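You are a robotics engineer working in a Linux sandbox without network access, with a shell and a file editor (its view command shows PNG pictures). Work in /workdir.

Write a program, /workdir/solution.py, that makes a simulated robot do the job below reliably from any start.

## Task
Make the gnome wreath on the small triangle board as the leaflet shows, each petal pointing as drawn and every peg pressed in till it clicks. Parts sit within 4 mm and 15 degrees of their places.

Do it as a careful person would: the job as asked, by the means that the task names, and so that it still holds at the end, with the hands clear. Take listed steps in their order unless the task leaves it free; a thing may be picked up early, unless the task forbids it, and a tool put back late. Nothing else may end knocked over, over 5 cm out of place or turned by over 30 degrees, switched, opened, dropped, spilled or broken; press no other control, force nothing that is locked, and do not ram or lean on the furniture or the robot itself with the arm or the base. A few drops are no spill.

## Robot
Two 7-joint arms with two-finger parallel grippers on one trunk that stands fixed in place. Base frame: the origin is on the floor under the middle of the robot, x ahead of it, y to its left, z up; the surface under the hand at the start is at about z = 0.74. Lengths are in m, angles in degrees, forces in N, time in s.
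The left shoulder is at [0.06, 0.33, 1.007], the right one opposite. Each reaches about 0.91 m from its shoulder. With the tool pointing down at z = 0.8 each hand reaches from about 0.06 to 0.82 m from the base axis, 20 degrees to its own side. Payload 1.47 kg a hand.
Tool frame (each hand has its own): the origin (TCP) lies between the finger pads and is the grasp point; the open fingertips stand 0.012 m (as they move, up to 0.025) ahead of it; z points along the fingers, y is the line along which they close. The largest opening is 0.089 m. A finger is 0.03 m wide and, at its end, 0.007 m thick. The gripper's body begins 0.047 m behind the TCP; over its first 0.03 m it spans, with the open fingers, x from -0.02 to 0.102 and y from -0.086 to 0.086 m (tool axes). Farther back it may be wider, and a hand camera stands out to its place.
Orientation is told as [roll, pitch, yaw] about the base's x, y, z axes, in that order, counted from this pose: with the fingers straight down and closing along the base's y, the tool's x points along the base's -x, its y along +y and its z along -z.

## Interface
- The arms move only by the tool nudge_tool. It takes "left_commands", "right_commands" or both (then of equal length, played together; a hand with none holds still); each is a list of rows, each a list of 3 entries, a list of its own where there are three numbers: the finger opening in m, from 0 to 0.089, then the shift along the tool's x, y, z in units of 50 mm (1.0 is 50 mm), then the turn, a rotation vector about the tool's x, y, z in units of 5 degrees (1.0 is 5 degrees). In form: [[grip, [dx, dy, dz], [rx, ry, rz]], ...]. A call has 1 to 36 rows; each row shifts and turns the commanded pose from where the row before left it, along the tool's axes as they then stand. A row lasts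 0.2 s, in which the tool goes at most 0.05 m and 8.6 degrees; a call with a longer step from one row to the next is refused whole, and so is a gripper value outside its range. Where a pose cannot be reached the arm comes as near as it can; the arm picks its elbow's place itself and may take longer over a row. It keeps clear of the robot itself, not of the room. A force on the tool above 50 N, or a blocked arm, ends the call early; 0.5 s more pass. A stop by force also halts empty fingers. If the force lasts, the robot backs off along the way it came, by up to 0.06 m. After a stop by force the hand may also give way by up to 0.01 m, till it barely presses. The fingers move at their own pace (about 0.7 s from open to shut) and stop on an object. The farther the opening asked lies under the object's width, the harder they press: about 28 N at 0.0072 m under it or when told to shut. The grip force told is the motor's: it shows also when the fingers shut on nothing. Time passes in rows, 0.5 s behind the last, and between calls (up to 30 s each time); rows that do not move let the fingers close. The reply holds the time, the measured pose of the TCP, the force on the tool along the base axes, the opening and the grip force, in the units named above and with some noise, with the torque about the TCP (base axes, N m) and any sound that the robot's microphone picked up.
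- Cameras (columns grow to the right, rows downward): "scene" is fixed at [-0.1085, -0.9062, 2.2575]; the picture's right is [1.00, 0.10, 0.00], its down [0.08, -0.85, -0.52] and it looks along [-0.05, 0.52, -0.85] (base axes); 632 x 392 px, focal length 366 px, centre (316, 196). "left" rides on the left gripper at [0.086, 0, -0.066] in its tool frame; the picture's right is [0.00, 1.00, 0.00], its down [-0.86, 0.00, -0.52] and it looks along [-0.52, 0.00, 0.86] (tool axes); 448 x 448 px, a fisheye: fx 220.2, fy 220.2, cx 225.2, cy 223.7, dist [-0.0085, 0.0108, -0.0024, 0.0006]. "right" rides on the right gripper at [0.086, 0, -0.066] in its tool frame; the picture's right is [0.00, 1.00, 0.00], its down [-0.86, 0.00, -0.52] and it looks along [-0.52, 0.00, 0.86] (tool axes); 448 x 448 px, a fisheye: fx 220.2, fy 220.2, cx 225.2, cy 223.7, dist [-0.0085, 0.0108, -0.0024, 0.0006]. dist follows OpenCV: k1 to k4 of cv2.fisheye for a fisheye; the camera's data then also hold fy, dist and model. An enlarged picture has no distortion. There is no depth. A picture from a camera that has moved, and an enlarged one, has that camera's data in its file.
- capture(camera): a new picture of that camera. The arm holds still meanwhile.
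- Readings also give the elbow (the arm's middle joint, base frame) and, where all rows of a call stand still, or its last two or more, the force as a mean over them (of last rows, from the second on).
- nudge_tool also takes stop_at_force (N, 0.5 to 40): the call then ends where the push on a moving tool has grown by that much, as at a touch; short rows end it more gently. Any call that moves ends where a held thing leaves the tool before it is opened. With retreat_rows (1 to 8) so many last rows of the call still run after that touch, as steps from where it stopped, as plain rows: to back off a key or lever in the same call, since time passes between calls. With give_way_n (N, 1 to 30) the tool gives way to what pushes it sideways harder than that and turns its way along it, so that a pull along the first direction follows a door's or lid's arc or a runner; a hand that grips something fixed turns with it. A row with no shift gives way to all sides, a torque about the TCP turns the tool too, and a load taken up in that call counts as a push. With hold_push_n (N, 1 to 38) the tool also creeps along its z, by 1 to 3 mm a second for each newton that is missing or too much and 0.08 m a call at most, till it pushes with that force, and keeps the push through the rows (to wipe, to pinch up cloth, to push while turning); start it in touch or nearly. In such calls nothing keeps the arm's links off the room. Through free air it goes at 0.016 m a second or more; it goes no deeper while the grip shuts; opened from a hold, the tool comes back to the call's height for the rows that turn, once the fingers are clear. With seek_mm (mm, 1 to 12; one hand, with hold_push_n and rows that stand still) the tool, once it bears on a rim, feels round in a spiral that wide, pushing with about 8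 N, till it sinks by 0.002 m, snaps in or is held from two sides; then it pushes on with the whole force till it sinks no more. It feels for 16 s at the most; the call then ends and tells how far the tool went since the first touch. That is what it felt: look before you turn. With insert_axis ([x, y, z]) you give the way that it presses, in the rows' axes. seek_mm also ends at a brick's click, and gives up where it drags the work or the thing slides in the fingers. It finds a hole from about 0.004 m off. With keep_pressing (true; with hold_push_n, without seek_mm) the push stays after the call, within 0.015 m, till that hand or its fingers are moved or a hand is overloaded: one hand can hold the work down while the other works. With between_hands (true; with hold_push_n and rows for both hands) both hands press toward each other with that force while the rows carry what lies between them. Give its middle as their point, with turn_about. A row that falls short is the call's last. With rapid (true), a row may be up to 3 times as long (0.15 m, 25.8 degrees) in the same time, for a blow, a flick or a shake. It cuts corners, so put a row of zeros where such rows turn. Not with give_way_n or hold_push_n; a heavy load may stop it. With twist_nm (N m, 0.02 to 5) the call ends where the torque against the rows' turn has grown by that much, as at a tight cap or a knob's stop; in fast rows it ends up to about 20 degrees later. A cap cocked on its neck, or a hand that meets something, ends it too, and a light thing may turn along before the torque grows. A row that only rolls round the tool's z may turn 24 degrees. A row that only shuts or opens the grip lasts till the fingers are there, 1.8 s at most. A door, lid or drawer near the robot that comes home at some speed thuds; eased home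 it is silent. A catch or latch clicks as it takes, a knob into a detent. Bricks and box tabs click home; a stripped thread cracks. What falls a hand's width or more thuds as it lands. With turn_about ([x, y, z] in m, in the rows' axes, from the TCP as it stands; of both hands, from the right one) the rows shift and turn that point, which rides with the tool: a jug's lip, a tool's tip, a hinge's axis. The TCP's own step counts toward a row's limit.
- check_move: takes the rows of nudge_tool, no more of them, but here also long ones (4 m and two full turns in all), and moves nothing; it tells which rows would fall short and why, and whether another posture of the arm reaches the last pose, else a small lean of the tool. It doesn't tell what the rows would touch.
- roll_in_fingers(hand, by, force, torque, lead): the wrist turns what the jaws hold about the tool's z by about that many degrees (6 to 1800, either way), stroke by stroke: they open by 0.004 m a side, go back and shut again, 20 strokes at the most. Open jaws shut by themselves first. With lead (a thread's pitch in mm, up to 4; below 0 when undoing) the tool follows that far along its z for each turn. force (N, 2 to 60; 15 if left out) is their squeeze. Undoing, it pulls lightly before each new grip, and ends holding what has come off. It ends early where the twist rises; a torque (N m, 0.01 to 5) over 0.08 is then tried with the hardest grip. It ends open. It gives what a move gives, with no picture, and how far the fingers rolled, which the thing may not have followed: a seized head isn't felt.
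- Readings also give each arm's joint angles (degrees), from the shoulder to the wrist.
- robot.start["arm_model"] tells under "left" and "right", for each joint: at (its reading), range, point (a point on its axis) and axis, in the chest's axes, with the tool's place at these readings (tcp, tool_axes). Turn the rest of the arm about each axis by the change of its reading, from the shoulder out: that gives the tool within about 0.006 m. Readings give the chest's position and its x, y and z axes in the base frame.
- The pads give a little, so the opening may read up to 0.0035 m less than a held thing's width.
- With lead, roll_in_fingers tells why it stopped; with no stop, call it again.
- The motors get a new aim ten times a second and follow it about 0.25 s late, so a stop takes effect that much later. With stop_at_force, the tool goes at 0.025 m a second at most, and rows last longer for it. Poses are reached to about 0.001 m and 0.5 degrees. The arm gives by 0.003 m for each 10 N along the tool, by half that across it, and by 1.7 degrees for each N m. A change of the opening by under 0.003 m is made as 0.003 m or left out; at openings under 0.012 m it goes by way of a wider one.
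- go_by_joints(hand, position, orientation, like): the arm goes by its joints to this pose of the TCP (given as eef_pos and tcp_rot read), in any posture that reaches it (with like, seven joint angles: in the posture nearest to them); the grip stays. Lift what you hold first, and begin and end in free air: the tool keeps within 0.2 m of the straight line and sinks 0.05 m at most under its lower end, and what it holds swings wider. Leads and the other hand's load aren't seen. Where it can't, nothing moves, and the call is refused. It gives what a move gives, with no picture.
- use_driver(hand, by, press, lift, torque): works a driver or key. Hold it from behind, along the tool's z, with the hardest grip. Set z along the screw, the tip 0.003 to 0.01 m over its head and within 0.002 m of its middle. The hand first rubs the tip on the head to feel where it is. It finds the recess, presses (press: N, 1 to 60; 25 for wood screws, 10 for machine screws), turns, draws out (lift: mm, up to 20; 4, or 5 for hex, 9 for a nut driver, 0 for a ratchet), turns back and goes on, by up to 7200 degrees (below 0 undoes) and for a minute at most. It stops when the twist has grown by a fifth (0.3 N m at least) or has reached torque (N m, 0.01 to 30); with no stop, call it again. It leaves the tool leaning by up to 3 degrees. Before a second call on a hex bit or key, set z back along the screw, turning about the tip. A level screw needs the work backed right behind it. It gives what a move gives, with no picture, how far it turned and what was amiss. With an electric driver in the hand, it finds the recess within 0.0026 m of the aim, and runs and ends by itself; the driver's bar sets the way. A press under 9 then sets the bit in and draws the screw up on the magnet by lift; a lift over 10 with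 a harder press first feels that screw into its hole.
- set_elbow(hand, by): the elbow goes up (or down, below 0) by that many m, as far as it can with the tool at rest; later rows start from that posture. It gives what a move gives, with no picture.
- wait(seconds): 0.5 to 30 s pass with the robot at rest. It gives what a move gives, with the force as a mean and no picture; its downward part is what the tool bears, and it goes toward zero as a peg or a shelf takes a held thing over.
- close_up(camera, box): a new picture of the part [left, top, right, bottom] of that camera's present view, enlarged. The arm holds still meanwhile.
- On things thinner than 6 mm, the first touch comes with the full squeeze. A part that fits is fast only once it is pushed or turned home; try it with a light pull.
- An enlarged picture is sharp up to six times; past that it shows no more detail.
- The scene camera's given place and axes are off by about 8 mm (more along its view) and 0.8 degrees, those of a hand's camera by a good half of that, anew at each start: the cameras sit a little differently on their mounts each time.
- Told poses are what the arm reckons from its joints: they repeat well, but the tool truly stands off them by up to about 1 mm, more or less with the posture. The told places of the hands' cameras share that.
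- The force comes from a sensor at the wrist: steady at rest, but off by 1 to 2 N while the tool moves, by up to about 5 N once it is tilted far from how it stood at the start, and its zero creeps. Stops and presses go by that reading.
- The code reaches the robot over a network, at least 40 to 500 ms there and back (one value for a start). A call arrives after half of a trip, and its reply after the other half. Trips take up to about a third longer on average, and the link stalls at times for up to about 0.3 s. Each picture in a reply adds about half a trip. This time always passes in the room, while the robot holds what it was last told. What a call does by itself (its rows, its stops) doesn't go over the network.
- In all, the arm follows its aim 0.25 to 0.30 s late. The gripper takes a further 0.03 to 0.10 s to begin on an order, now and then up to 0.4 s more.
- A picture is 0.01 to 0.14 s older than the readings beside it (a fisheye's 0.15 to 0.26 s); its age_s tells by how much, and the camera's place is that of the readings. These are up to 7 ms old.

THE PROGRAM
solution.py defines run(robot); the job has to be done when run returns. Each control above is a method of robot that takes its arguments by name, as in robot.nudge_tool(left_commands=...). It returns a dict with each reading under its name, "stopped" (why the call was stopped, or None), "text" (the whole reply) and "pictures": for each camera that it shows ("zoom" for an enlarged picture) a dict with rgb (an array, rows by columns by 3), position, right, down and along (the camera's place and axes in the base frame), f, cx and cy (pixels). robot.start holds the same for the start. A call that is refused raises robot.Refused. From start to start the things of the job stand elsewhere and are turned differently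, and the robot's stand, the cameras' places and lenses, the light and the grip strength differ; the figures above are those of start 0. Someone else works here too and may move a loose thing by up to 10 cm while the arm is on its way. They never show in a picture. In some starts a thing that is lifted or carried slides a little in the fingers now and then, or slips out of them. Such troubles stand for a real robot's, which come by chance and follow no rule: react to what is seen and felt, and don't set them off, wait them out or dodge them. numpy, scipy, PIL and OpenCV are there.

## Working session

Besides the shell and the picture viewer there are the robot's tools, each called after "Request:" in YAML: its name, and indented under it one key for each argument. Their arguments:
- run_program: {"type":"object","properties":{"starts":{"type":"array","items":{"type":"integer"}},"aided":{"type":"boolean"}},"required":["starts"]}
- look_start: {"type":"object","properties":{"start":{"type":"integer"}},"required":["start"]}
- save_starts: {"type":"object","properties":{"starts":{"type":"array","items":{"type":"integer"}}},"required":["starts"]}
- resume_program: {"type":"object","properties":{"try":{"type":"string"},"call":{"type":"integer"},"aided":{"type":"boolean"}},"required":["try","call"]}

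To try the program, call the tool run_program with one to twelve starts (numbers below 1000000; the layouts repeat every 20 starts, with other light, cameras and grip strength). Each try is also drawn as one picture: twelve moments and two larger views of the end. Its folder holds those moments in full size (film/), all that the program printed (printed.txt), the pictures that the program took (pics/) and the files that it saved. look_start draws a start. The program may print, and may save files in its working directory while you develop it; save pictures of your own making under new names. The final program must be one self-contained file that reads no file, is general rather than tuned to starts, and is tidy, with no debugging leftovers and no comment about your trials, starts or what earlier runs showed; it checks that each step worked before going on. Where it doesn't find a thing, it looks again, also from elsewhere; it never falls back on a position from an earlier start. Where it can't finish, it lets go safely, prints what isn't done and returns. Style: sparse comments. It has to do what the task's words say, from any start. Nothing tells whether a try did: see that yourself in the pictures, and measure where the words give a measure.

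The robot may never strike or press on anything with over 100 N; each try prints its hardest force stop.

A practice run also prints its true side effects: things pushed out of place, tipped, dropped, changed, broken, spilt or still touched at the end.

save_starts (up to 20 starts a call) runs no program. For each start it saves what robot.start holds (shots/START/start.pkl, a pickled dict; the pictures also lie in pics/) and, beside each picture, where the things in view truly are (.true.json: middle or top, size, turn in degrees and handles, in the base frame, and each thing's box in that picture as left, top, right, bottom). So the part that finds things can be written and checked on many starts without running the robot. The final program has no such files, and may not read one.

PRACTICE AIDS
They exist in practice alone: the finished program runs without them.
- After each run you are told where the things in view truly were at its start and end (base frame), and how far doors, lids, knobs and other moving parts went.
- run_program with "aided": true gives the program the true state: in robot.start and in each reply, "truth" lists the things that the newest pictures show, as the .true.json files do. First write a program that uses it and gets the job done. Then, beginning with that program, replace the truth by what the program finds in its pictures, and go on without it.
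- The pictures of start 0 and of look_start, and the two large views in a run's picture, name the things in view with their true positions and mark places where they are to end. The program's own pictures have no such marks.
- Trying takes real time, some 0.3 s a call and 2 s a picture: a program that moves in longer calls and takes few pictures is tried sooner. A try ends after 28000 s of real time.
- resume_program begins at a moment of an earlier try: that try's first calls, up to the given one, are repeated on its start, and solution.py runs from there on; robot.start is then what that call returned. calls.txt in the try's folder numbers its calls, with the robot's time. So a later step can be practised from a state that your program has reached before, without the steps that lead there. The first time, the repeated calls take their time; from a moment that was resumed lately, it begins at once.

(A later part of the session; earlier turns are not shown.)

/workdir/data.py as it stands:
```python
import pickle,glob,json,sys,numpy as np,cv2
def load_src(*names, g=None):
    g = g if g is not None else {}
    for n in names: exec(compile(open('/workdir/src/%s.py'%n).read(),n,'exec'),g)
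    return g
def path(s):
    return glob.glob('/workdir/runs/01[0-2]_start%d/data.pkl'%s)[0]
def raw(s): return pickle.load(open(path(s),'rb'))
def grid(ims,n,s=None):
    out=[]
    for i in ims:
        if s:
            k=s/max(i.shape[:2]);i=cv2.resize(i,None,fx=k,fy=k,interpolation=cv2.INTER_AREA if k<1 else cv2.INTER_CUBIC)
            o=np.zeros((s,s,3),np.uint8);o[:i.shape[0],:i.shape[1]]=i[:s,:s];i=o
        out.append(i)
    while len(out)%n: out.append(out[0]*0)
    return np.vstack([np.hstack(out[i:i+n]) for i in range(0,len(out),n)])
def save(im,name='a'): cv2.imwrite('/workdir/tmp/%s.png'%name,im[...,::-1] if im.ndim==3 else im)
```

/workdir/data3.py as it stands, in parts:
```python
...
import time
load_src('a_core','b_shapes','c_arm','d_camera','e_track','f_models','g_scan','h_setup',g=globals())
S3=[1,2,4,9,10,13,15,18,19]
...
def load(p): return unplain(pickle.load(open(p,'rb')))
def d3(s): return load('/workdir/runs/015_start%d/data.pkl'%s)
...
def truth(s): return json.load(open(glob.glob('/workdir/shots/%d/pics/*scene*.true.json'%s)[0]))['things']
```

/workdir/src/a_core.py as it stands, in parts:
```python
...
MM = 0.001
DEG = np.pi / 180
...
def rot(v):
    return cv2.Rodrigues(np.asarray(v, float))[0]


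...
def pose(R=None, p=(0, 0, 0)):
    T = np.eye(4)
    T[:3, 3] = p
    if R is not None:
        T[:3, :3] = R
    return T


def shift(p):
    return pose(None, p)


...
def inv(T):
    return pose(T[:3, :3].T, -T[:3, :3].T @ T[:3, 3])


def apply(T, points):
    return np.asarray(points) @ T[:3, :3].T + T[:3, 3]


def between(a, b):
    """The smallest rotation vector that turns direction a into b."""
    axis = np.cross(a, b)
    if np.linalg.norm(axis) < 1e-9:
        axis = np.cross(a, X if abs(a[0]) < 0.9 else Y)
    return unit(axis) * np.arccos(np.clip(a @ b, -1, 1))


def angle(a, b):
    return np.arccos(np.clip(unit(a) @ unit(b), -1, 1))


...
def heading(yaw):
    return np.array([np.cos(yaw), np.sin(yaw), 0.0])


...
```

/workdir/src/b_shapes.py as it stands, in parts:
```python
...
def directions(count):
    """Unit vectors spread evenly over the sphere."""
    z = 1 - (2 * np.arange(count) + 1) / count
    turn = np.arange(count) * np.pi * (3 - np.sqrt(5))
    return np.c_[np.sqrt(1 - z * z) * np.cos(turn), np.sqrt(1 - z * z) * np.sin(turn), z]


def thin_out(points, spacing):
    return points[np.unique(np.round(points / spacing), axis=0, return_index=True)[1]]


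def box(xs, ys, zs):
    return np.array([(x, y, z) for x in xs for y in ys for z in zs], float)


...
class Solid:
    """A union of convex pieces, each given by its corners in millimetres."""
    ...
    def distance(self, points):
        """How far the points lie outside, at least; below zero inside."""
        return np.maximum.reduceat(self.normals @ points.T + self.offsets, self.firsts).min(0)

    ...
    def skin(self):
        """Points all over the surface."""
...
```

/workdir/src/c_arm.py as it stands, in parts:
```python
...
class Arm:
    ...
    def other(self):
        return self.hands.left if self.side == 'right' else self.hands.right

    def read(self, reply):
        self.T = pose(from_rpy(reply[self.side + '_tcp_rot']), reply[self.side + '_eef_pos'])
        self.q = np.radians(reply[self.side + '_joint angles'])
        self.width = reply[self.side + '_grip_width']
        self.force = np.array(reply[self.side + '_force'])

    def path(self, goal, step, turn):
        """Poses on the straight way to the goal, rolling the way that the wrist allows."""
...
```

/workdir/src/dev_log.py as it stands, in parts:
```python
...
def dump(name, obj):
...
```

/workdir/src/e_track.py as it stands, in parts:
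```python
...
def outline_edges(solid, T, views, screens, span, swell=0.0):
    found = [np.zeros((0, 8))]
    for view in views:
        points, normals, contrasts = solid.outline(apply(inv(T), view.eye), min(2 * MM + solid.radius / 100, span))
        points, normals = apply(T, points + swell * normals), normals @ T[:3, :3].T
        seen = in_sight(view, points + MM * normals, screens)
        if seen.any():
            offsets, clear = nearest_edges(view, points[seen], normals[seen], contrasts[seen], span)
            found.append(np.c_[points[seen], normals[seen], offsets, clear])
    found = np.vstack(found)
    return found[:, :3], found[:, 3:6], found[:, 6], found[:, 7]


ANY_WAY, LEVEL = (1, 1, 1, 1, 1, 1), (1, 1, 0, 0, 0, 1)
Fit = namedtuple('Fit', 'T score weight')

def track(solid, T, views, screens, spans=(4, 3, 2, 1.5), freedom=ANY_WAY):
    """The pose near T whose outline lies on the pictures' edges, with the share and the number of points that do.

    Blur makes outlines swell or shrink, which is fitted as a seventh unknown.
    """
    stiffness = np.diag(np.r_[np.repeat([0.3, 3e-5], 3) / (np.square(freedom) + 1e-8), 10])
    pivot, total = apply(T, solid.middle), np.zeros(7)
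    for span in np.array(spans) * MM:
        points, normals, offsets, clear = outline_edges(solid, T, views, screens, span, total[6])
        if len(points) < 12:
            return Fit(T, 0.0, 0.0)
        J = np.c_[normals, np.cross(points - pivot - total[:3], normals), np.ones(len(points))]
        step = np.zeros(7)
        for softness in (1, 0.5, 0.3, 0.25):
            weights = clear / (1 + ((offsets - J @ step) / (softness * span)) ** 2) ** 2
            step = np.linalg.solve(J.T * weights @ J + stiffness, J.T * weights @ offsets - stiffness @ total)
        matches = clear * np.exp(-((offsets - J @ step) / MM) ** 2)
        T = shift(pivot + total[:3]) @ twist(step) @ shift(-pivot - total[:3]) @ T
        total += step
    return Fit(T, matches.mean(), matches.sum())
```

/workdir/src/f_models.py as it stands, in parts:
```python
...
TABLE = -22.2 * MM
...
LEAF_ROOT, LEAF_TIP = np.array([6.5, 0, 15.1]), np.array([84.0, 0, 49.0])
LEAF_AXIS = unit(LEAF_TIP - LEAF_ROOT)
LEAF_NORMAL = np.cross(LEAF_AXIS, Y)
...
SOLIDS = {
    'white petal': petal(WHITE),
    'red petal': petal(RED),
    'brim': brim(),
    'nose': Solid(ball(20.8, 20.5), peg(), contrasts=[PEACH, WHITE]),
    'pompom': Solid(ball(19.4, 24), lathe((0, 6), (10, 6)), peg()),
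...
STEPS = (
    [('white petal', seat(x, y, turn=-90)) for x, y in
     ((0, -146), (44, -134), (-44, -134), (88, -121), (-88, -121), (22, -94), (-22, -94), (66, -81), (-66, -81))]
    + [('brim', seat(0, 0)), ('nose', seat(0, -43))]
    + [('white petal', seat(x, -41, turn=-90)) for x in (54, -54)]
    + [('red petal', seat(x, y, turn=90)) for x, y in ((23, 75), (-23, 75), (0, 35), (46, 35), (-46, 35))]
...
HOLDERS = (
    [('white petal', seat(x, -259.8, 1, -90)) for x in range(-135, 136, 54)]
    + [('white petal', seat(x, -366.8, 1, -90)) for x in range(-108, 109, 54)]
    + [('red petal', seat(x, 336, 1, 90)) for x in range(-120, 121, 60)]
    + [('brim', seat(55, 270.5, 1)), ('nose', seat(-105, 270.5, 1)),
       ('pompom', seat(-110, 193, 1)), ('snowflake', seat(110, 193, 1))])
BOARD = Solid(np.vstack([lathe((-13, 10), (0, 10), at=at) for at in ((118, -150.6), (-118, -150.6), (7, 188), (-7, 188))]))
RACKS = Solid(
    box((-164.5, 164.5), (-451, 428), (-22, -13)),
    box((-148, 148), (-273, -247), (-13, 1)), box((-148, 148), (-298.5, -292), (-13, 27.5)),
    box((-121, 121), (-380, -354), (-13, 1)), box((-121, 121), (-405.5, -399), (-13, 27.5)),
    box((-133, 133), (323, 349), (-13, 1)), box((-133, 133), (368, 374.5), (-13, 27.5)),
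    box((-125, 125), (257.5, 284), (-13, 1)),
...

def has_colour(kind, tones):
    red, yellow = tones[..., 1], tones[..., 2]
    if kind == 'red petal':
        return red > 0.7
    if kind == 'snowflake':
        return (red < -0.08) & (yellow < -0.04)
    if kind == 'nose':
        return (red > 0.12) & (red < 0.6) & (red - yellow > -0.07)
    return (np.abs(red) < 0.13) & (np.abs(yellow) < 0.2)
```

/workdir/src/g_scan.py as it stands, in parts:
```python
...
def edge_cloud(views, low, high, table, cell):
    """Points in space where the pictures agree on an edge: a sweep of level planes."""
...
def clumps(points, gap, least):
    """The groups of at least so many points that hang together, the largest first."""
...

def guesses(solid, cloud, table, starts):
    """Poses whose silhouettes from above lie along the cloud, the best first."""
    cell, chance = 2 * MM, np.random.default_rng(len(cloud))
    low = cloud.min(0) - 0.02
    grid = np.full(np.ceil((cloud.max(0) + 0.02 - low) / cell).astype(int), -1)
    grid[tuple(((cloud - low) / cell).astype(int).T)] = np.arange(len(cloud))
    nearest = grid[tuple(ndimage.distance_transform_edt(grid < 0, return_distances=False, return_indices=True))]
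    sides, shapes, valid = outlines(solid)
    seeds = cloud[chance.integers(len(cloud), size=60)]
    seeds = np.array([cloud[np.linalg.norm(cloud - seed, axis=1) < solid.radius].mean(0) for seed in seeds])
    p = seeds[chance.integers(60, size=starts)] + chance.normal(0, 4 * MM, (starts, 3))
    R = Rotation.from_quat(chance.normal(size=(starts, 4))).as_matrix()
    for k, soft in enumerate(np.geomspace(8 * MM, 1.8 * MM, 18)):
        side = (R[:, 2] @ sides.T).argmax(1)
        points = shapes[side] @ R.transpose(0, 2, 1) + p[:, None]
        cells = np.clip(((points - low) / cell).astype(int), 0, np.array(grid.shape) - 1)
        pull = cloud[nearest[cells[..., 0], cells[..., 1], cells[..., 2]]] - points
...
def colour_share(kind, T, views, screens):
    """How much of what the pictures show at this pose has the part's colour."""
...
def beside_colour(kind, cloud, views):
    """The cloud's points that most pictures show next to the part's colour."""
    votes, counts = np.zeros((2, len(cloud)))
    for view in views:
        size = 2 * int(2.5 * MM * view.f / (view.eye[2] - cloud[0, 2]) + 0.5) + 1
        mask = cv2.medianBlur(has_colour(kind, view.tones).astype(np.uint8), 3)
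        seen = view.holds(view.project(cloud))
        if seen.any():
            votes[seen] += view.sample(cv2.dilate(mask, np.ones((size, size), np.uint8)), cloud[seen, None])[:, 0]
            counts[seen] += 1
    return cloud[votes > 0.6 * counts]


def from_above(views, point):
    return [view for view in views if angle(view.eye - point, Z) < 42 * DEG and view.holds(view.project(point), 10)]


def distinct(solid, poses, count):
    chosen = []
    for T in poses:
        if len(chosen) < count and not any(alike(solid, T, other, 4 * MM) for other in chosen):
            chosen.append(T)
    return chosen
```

```bash
cd /workdir && python - <<'EOF'
p='src/e_track.py';s=open(p).read()
s=s.replace("Fit = namedtuple('Fit', 'T score weight')","Fit = namedtuple('Fit', 'T score merit')")
s=s.replace("with the share and the number of points that do.","with the share of it that does.")
s=s.replace("return Fit(T, 0.0, 0.0)","return Fit(T, 0.0, -np.inf)")
s=s.replace("return Fit(T, matches.mean(), matches.sum())\n",'''return Fit(T, matches.mean(), (matches - 0.2).sum() * span / len(views) / solid.radius)


def best_fit(solid, starts, views, screens, penalty=lambda T: 0, freedom=ANY_WAY):
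    """Tracks from many starts and drops the worse ones round by round."""
    for spans in ((5, 3.5), (3, 2), (2, 1.5)):
        fits = [track(solid, T, views, screens, spans, freedom) for T in starts]
        fits.sort(key=lambda fit: penalty(fit.T) - fit.merit)
        starts = [fit.T for fit in fits[:max(len(fits) // 4, 3)]]
    return fits[0]
''')
s=s.replace("min(2 * MM + solid.radius / 100, span))","spacing)")
s=s.replace("    found = [np.zeros((0, 8))]\n","    found, spacing = [np.zeros((0, 8))], max(solid.radius / 25, 1.5 * MM)\n")
s=s.replace("(matches - 0.2).sum() * span / len(views) / solid.radius)","(matches - 0.2).sum() / len(views))")
open(p,'w').write(s)
EOF
cat > src/i_scene.py <<'EOF'


# ---------------------------------------------------------------- the model of the table

def turned(solid, axis, degrees, about):
    return [shift(about) @ pose(rot(axis * turn * DEG)) @ shift(-about) for turn in degrees]


def look_alikes(kind):
    """Changes of pose that leave the part's outline much the same."""
    solid = SOLIDS[kind]
    if 'petal' in kind:
        middle = (LEAF_ROOT + LEAF_TIP) / 2 * MM
        return [end @ roll for end in turned(solid, LEAF_NORMAL, (0, 180), middle)
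                for roll in turned(solid, LEAF_AXIS, range(0, 360, 60), middle)]
    if kind == 'brim':
        return [shift(X * along) @ roll for roll in turned(solid, X, range(0, 360, 90), Z * 0.0175)
                for along in (0, -0.008, 0.008)]
    if kind == 'snowflake':
        return [flip @ spin for flip in turned(solid, X, (0, 180), Z * 0.002)
                for spin in turned(solid, Z, (0, 20, 40), Z * 0.002)]
    middle = solid.pieces[0].mean(0)
    return [shift(middle) @ pose(rot(between(Z, way))) @ shift(-middle) for way in np.vstack([Z, directions(120)])]


class Part:
    """A part and what is known of it. Its state is 'racked', 'loose', 'held' or 'placed'."""

    def __init__(self, kind, T, state):
        self.kind, self.solid, self.T, self.state = kind, SOLIDS[kind], T, state
        self.misses = []

    @property
    def middle(self):
        return apply(self.T, self.solid.middle)


class Scene:
    def __init__(self, board):
        self.kit = self.board = board
        self.table = board[2, 3] + TABLE
        self.parts = []
        self.leaflet = []
        self.clutter = np.zeros((0, 3))

    def things(self, near, reach=0.2, without=None):
        """The solids with their poses that lie near a point."""
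        parts = [part for part in self.parts if part is not without and part.state != 'held'
                 and np.linalg.norm(part.middle - near) < reach + part.solid.radius]
        return [(RACKS, self.kit), (BOARD, self.board)] + self.leaflet + [(part.solid, part.T) for part in parts]

    def move_board(self, board):
        for part in self.parts:
            if part.state == 'placed':
                part.T = board @ inv(self.board) @ part.T
        self.board = board

    def overlap(self, solid, T, things):
        """How deep the solid would reach into the table or the things."""
        points = apply(T, solid.skin[::3])
        return max([self.table - points[:, 2].min()] + [-other.distance(apply(inv(U), points)).min() for other, U in things])

    def confirms(self, kind, fit, views, things):
        least_score, least_colour = EVIDENCE[kind]
        return fit.score > least_score and colour_share(kind, fit.T, views, things) > least_colour

    def check_holders(self, views):
        for kind, place in HOLDERS:
            part = Part(kind, self.kit @ place, 'racked')
            seen, things = from_above(views, part.middle), self.things(part.middle, 0.05)
            fit = track(part.solid, part.T, seen, things, (3, 2, 1.5), LEVEL)
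            if self.confirms(kind, fit, seen, things) and np.linalg.norm(fit.T[:3, 3] - part.T[:3, 3]) < 3 * MM:
                part.T = fit.T
                self.parts.append(part)

    def find_leaflet(self, cloud):
        """Looks for a broad slope behind the tray and fills the space under it."""
        behind = cloud[apply(inv(self.kit), cloud)[:, 0] > 0.18] - self.table * Z
        best = np.zeros((0, 3)), 0, 0, 0
        for yaw in np.arange(-45, 46) * DEG:
            for slope in np.arange(35, 71, 5) * DEG:
                foot = behind @ (heading(yaw) - Z / np.tan(slope))
                bins = np.round(foot / 0.004)
                values, counts = np.unique(bins[behind[:, 2] > 0.012], return_counts=True)
                if len(counts) and counts.max() > best[1]:
                    best = behind[np.abs(bins - values[counts.argmax()]) <= 1], counts.max(), yaw, slope
        points, count, yaw, slope = best
        if count > 100:
            points = clumps(points, 0.04, 1)[0] @ rot(Z * yaw) / MM
            foot, sides = np.median(points[:, 0] - points[:, 2] / np.tan(slope)), [points[:, 1].min() - 5, points[:, 1].max() + 5]
            wedge = np.vstack([box((foot - 4, foot + 400), sides, [0]), box([foot + 240 / np.tan(slope)], sides, [244])])
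            self.leaflet = [(Solid(wedge), pose(rot(Z * yaw), self.table * Z))]

    def unexplained(self, cloud, things):
        for solid, T in things:
            near = np.linalg.norm(cloud - apply(T, solid.middle), axis=1) < solid.radius + 0.01
            near[near] = solid.distance(apply(inv(T), cloud[near])) < (2.5 if solid in (RACKS, BOARD) else 4) * MM
            cloud = cloud[~near]
        return cloud

    def refit(self, kind, starts, views, without=None):
        """The pose that fits best among these and the look-alikes of the best, or None."""
        solid = SOLIDS[kind]
        things = self.things(apply(starts[0], solid.middle), 0.12, without)

        def penalty(T):
            return 2 * max(self.overlap(solid, T, things) / MM - 3, 0)

        fit = best_fit(solid, starts, views, things, penalty)
        if fit.score > 0.7 * EVIDENCE[kind][0]:
            fit = best_fit(solid, [fit.T @ change for change in look_alikes(kind)], views, things, penalty)
            if self.confirms(kind, fit, views, things) and penalty(fit.T) < 5:
                return fit.T
        return None

    def wanting(self):
        """The kinds of which fewer parts are known than the job takes."""
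        return [kind for kind in SOLIDS
                if sum(part.kind == kind for part in self.parts) < sum(step[0] == kind for step in STEPS)]

    def search(self, views, middle, span, kinds):
        """Adds the loose parts that the pictures show within span of the middle."""
        cloud = edge_cloud(views, middle[:2] - span, middle[:2] + span, self.table, 1.25 * MM)
        cloud = cloud[cloud[:, 2] > self.table + 2.5 * MM]
        if not self.leaflet:
            self.find_leaflet(cloud)
        cloud = self.unexplained(cloud, self.things(middle, 1))
        for kind in kinds:
            solid, coloured = SOLIDS[kind], beside_colour(kind, cloud, views)
            left = coloured
            while len(left) > 30 and clumps(left, 7 * MM, 30):
                clump = clumps(left, 7 * MM, 30)[0]
                nearby = coloured[cKDTree(clump).query(coloured)[0] < solid.radius]
                starts = distinct(solid, guesses(solid, nearby, clump, self.table), 8)
                T = self.refit(kind, starts, from_above(views, apply(starts[0], solid.middle)))
                if T is None:
                    left = left[cKDTree(clump).query(left)[0] > 0]
                else:
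                    self.parts.append(Part(kind, T, 'loose'))
                    cloud, coloured, left = (self.unexplained(points, [(solid, T)]) for points in (cloud, coloured, left))
        kept = np.any(np.abs(self.clutter[:, :2] - middle[:2]) > span, axis=1)
        self.clutter = np.vstack([self.clutter[kept]] + clumps(cloud, 5 * MM, 60))
EOF
python - <<'EOF'
p='/workdir/src/i_scene.py';s=open(p).read()
s=s.replace("def turned(solid, axis","def turned(axis").replace("turned(solid, ","turned(").replace('''    solid = SOLIDS[kind]
    if 'petal' in kind''','''    if 'petal' in kind''').replace("middle = solid.pieces[0].mean(0)","middle = SOLIDS[kind].pieces[0].mean(0)")
open(p,'w').write(s)
p='/workdir/src/g_scan.py';s=open(p).read()
s=s.replace("def guesses(solid, cloud, table, starts):","def guesses(solid, cloud, clump, table, starts=500):").replace("lie along the cloud, the best first.","lie along the cloud, at the clump; the best first.")
s=s.replace("seeds = cloud[chance.integers(len(cloud), size=60)]","seeds = clump[chance.integers(len(clump), size=60)]")
s=s.replace('''    votes, counts = np.zeros((2, len(cloud)))
    for view in views:
''','''    votes, counts = np.zeros((2, len(cloud)))
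    for view in views if len(cloud) else []:
''')
open(p,'w').write(s)
p='/workdir/src/f_models.py';s=open(p).read()
s=s.replace('''

def has_colour''','''
# The least share of its outline and of its colour that the pictures must show of a part.
EVIDENCE = {'white petal': (0.4, 0.5), 'red petal': (0.4, 0.6), 'brim': (0.45, 0.7), 'nose': (0.3, 0.7),
            'pompom': (0.28, 0.6), 'snowflake': (0.3, 0.4)}


def has_colour''')
open(p,'w').write(s)
EOF
sed -i "s/'h_setup',g/'h_setup','i_scene',g/" data3.py
cat > se2.py <<'EOF'
import data3,os
from data3 import *
cv2.setNumThreads(1)
_ec=edge_cloud
for s in map(int,sys.argv[1:]):
    d=d3(s);vs=d['survey'];B=d['boards'][0];t=time.time();f='tmp/cl%d.npy'%s
    def ec(*a):
        if not os.path.exists(f): np.save(f,_ec(*a))
        return np.load(f)
    data3.edge_cloud=ec
    sc=Scene(B);sc.check_holders(vs);n=len(sc.parts)
    sc.search(vs,B[:3,3]+[.07,0,0],np.array([.29,.56]),sc.wanting())
    tr=np.array([t['centre'] for t in truth(s)]);out=[]
    for p in sc.parts:
        u=from_above(vs,p.middle);th=sc.things(p.middle,.1,p);ft=track(p.solid,p.T,u,th,(1.5,))
        e=np.linalg.norm(tr-p.middle,axis=1).min()/MM
        if p.state=='loose' or ft.score<.42: out.append('%s%s %.2f/%.2f e%.0f'%(p.kind[0],'*'*(p.state!='loose'),ft.score,colour_share(p.kind,p.T,u,th),e if 'petal' in p.kind else 0))
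    print(s,'%.0fs'%(time.time()-t),n,len(sc.parts),'want',sc.wanting(),'leaflet',len(sc.leaflet),' | '.join(out),flush=True)
    pickle.dump([(p.kind,p.T,p.state) for p in sc.parts],open('tmp/parts%d.pkl'%s,'wb'))
EOF
export OMP_NUM_THREADS=1 OPENBLAS_NUM_THREADS=1; rm tmp/cl*.npy; python se2.py 15 4 2 10 & python se2.py 9 1 13 18 19 > tmp/o2; wait; cat tmp/o2
```

```text
15 28s 13 20 want [] leaflet 1 w 0.58/0.96 e2 | w 0.60/0.71 e3 | w 0.63/0.79 e2 | w 0.63/0.67 e1 | w 0.69/0.97 e3 | w 0.64/0.98 e2 | r 0.63/0.77 e1
4 67s 14 20 want [] leaflet 1 w 0.61/1.00 e2 | w 0.60/1.00 e3 | r 0.59/0.76 e1 | n 0.51/0.95 e0 | p 0.43/1.00 e0 | s 0.55/0.67 e0
2 26s 15 19 want ['red petal'] leaflet 1 w 0.55/0.67 e1 | w 0.58/0.81 e2 | w 0.52/0.99 e4 | r 0.64/0.80 e1
10 40s 15 20 want [] leaflet 1 w 0.57/0.67 e2 | w 0.61/0.84 e1 | w 0.55/0.99 e2 | r 0.59/0.87 e2 | n 0.57/0.92 e0
Still running in the background as job /tmp/bash_jobs.1000/ad39229b1172 (pid 4126).
```

```bash
cd /workdir; cat tmp/o2; kill -- -$(cat /tmp/bash_jobs.1000/ad39229b1172/pid)
```

```text
9 25s 15 20 want [] leaflet 1 w 0.60/0.73 e1 | w 0.56/0.99 e3 | r 0.59/0.94 e2 | r 0.63/0.81 e1 | r 0.61/0.84 e2
1 51s 17 20 want [] leaflet 1 w 0.54/0.99 e2 | b 0.63/1.00 e0 | n 0.58/0.93 e0
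```

```bash
cd /workdir && python - <<'EOF'
p='/workdir/src/i_scene.py';s=open(p).read()
a=s.index("    def refit");b=s.index("    def wanting")
s=s[:a]+'''    def refit(self, kind, starts, views, without=None):
        """The best fit among these poses and the look-alikes of the best, and whether it convinces."""
        solid = SOLIDS[kind]
        things = self.things(apply(starts[0], solid.middle), 0.12, without)

        def penalty(T):
            return 2 * max(self.overlap(solid, T, things) / MM - 3, 0)

        fit = best_fit(solid, starts, views, things, penalty)
        if fit.score < 0.7 * EVIDENCE[kind][0]:
            return fit, False
        fit = best_fit(solid, [fit.T @ change for change in look_alikes(kind)], views, things, penalty)
        taken = any(np.linalg.norm(apply(T, other.middle) - apply(fit.T, solid.middle)) < 6 * MM for other, T in things)
        return fit, self.confirms(kind, fit, views, things) and penalty(fit.T) < 5 and not taken

'''+s[b:]
a=s.index("    def search")
s=s[:a]+'''    def search(self, views, middle, span, kinds):
        """Adds the loose parts that the pictures show within span of the middle; returns doubtful spots."""
        cloud = edge_cloud(views, middle[:2] - span, middle[:2] + span, self.table, 1.25 * MM)
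        cloud = cloud[cloud[:, 2] > self.table + 2.5 * MM]
        if not self.leaflet:
            self.find_leaflet(cloud)
        cloud = self.unexplained(cloud, self.things(middle, 1))
        doubts = []
        for kind in kinds:
            solid, coloured = SOLIDS[kind], beside_colour(kind, cloud, views)
            queue = clumps(coloured, 7 * MM, 30)
            while queue:
                clump = queue.pop(0)
                nearby = coloured[cKDTree(clump).query(coloured)[0] < solid.radius]
                starts = distinct(solid, guesses(solid, nearby, clump, self.table), 8)
                fit, sure = self.refit(kind, starts, from_above(views, clump.mean(0)))
                if sure:
                    self.parts.append(Part(kind, fit.T, 'loose'))
                    cloud, coloured, *queue = (self.unexplained(points, [(solid, fit.T)])
                                               for points in [cloud, coloured, clump] + queue)
                    queue = [points for points in queue if len(points) >= 30]
                else:
                    share = colour_share(kind, fit.T, from_above(views, clump.mean(0)), [])
                    doubts.append((fit.score * share, kind, apply(fit.T, solid.middle)))
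        kept = np.any(np.abs(self.clutter[:, :2] - middle[:2]) > span, axis=1)
        self.clutter = np.vstack([self.clutter[kept]] + clumps(cloud, 5 * MM, 60))
        return [(kind, spot) for _, kind, spot in sorted(doubts, key=lambda doubt: -doubt[0])]
'''
s=s.replace('''        starts = [fit.T''','''        starts = [fit.T''')
open(p,'w').write(s)
p='/workdir/src/e_track.py';s=open(p).read()
open(p,'w').write(s)
p='/workdir/se2.py';s=open(p).read()
s=s.replace("    sc.search(","    db=sc.search(").replace("'leaflet',len(sc.leaflet),","[(k,np.round(q,2).tolist()) for k,q in db if k in sc.wanting()][:2],")
open(p,'w').write(s)
EOF
export OMP_NUM_THREADS=1 OPENBLAS_NUM_THREADS=1; timeout 250 python se2.py 2 15 4 10 & timeout 250 python se2.py 13 18 19 9 1 > tmp/o2; wait; cat tmp/o2
```

```text
2 22s 15 19 want ['red petal'] [('red petal', [0.6, 0.34, 0.76]), ('red petal', [0.6, 0.34, 0.76])] w 0.55/0.67 e2 | w 0.58/0.81 e2 | w 0.52/0.99 e4 | r 0.64/0.80 e1
15 22s 13 20 want [] [] w 0.58/0.96 e2 | w 0.60/0.71 e3 | w 0.63/0.79 e2 | w 0.63/0.67 e1 | w 0.69/0.97 e3 | w 0.64/0.98 e2 | r 0.63/0.77 e1
4 60s 14 20 want [] [] w 0.60/1.00 e2 | w 0.58/1.00 e4 | r 0.59/0.76 e1 | n 0.51/0.94 e0 | p 0.43/1.00 e0 | s 0.55/0.67 e0
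10 34s 15 20 want [] [] w 0.54/0.67 e1 | w 0.61/0.84 e1 | w 0.55/0.99 e2 | r 0.59/0.87 e1 | n 0.57/0.92 e0
13 26s 14 20 want [] [] w 0.64/0.64 e1 | w 0.60/0.99 e2 | w 0.61/1.00 e2 | r 0.65/0.85 e2 | r 0.63/0.79 e1 | s 0.58/0.73 e0
18 30s 14 19 want ['white petal'] [('white petal', [0.58, -0.46, 0.74]), ('white petal', [0.42, 0.4, 0.78])] w 0.65/0.98 e1 | w 0.58/0.69 e1 | w 0.49/0.92 e4 | r 0.63/0.80 e2 | s 0.56/0.70 e0
19 30s 15 20 want [] [] w 0.59/0.62 e1 | w 0.57/0.79 e0 | w 0.52/0.96 e1 | r 0.61/0.79 e2 | s 0.50/0.67 e0
9 18s 15 20 want [] [] w 0.58/0.75 e2 | w 0.55/0.99 e3 | r 0.59/0.94 e2 | r 0.63/0.81 e1 | r 0.61/0.84 e2
1 43s 17 20 want [] [] w 0.52/0.99 e2 | b 0.63/1.00 e0 | n 0.58/0.93 e0
```

```bash
cd /workdir
cat > se3.py <<'EOF'
import data3,os
from data3 import *
cv2.setNumThreads(1)
KIND={'white':'white petal','red':'red petal','flake':'snowflake'}
R=[]
for s in map(int,sys.argv[2:]):
    d=d3(s);B=d['boards'][0];ps=pickle.load(open('tmp/parts%d.pkl'%s,'rb'));out=[]
    for i,(name,P,vs) in enumerate(d['close']):
        kind=KIND.get(name,name);sc=Scene(B);sc.parts=[Part(*p) for p in ps];t=time.time()
        c=[p for p in sc.parts if p.kind==kind and np.linalg.norm((p.middle-P)[:2])<.025]
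        if c: sc.parts.remove(c[0])
        n=len(sc.parts);db=sc.search(vs,P,np.array([.09,.09]),[kind])
        new=sc.parts[n:]
        if not new: out.append(name[0]+' MISS');continue
        p=new[0];th=sc.things(p.middle,.1,p);ft=track(p.solid,p.T,vs,th,(1.5,))
        e=(np.linalg.norm(p.T[:3,3]-c[0].T[:3,3])/MM,angle(p.T[:3,2],c[0].T[:3,2])/DEG) if c else (-1,-1)
        out.append('%s%s %.2f/%.2f d%.1f a%.0f o%.1f'%(name[0],'+'*(len(new)-1),ft.score,colour_share(kind,p.T,vs,th),*e,sc.overlap(p.solid,p.T,th)/MM))
        R.append((s,i,kind,p.T))
    print(s,'%.0fs'%(time.time()-t),' | '.join(out),flush=True)
pickle.dump(R,open('tmp/close%s.pkl'%sys.argv[1],'wb'))
EOF
export OMP_NUM_THREADS=1 OPENBLAS_NUM_THREADS=1; timeout 400 python se3.py a 2 15 4 10 & timeout 400 python se3.py b 13 18 19 9 1 > tmp/o2; wait; cat tmp/o2
```

```text
2 1s r 0.71/0.86 d1.7 a1 o1.5 | r 0.75/0.82 d-1.0 a-1 o1.3 | w 0.69/0.75 d0.9 a1 o2.2 | w 0.66/0.66 d1.7 a1 o2.3 | w 0.66/0.99 d3.1 a2 o1.5
15 2s r 0.73/0.83 d0.9 a0 o1.4 | w++ 0.74/0.67 d1.2 a1 o0.2 | w+++ 0.79/0.96 d0.3 a1 o1.7 | w 0.73/0.70 d0.4 a1 o0.3 | w 0.69/0.95 d0.2 a1 o0.3 | w+ 0.71/0.92 d0.2 a1 o-0.1 | w+ 0.78/0.71 d0.7 a0 o0.1
4 4s r 0.67/0.80 d0.8 a2 o2.6 | n+ 0.75/0.94 d1.3 a1 o1.5 | p MISS | f 0.71/0.63 d1.7 a0 o-4.5 | w MISS | w 0.65/1.00 d0.6 a1 o2.9
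10 2s r 0.69/0.90 d0.9 a2 o-0.1 | n 0.78/0.94 d0.3 a0 o1.1 | w+++ 0.23/0.68 d147.3 a127 o-1.9 | w 0.67/0.99 d0.6 a1 o1.4 | w 0.72/0.82 d0.3 a0 o0.2
13 2s r 0.71/0.86 d2.8 a2 o1.7 | r 0.73/0.87 d1.4 a2 o0.7 | f MISS | w 0.69/1.00 d0.3 a0 o1.3 | w 0.66/0.99 d0.9 a0 o1.1 | w 0.67/0.68 d0.5 a0 o1.0
18 5s r 0.69/0.85 d0.3 a2 o1.0 | f 0.76/0.63 d1.0 a2 o-3.5 | w 0.70/0.97 d0.5 a1 o-0.3 | w 0.68/0.67 d0.4 a0 o1.0 | w 0.63/1.00 d-1.0 a-1 o0.6 | w+ 0.71/0.99 d135.7 a145 o0.2
19 3s r 0.69/0.83 d0.9 a1 o3.2 | f 0.77/0.63 d3.7 a179 o-3.8 | w 0.69/0.67 d0.3 a0 o1.0 | w 0.73/0.67 d0.3 a1 o1.2 | w 0.67/0.96 d0.5 a5 o0.3
9 2s r 0.72/0.90 d1.2 a1 o2.3 | r 0.70/0.94 d0.7 a0 o-0.6 | r 0.72/0.83 d0.4 a2 o1.7 | w 0.70/0.70 d1.3 a3 o1.4 | w 0.64/1.00 d1.9 a2 o0.9
1 3s n 0.82/0.96 d0.7 a0 o1.1 | b MISS | w 0.63/0.99 d1.1 a3 o0.1
```

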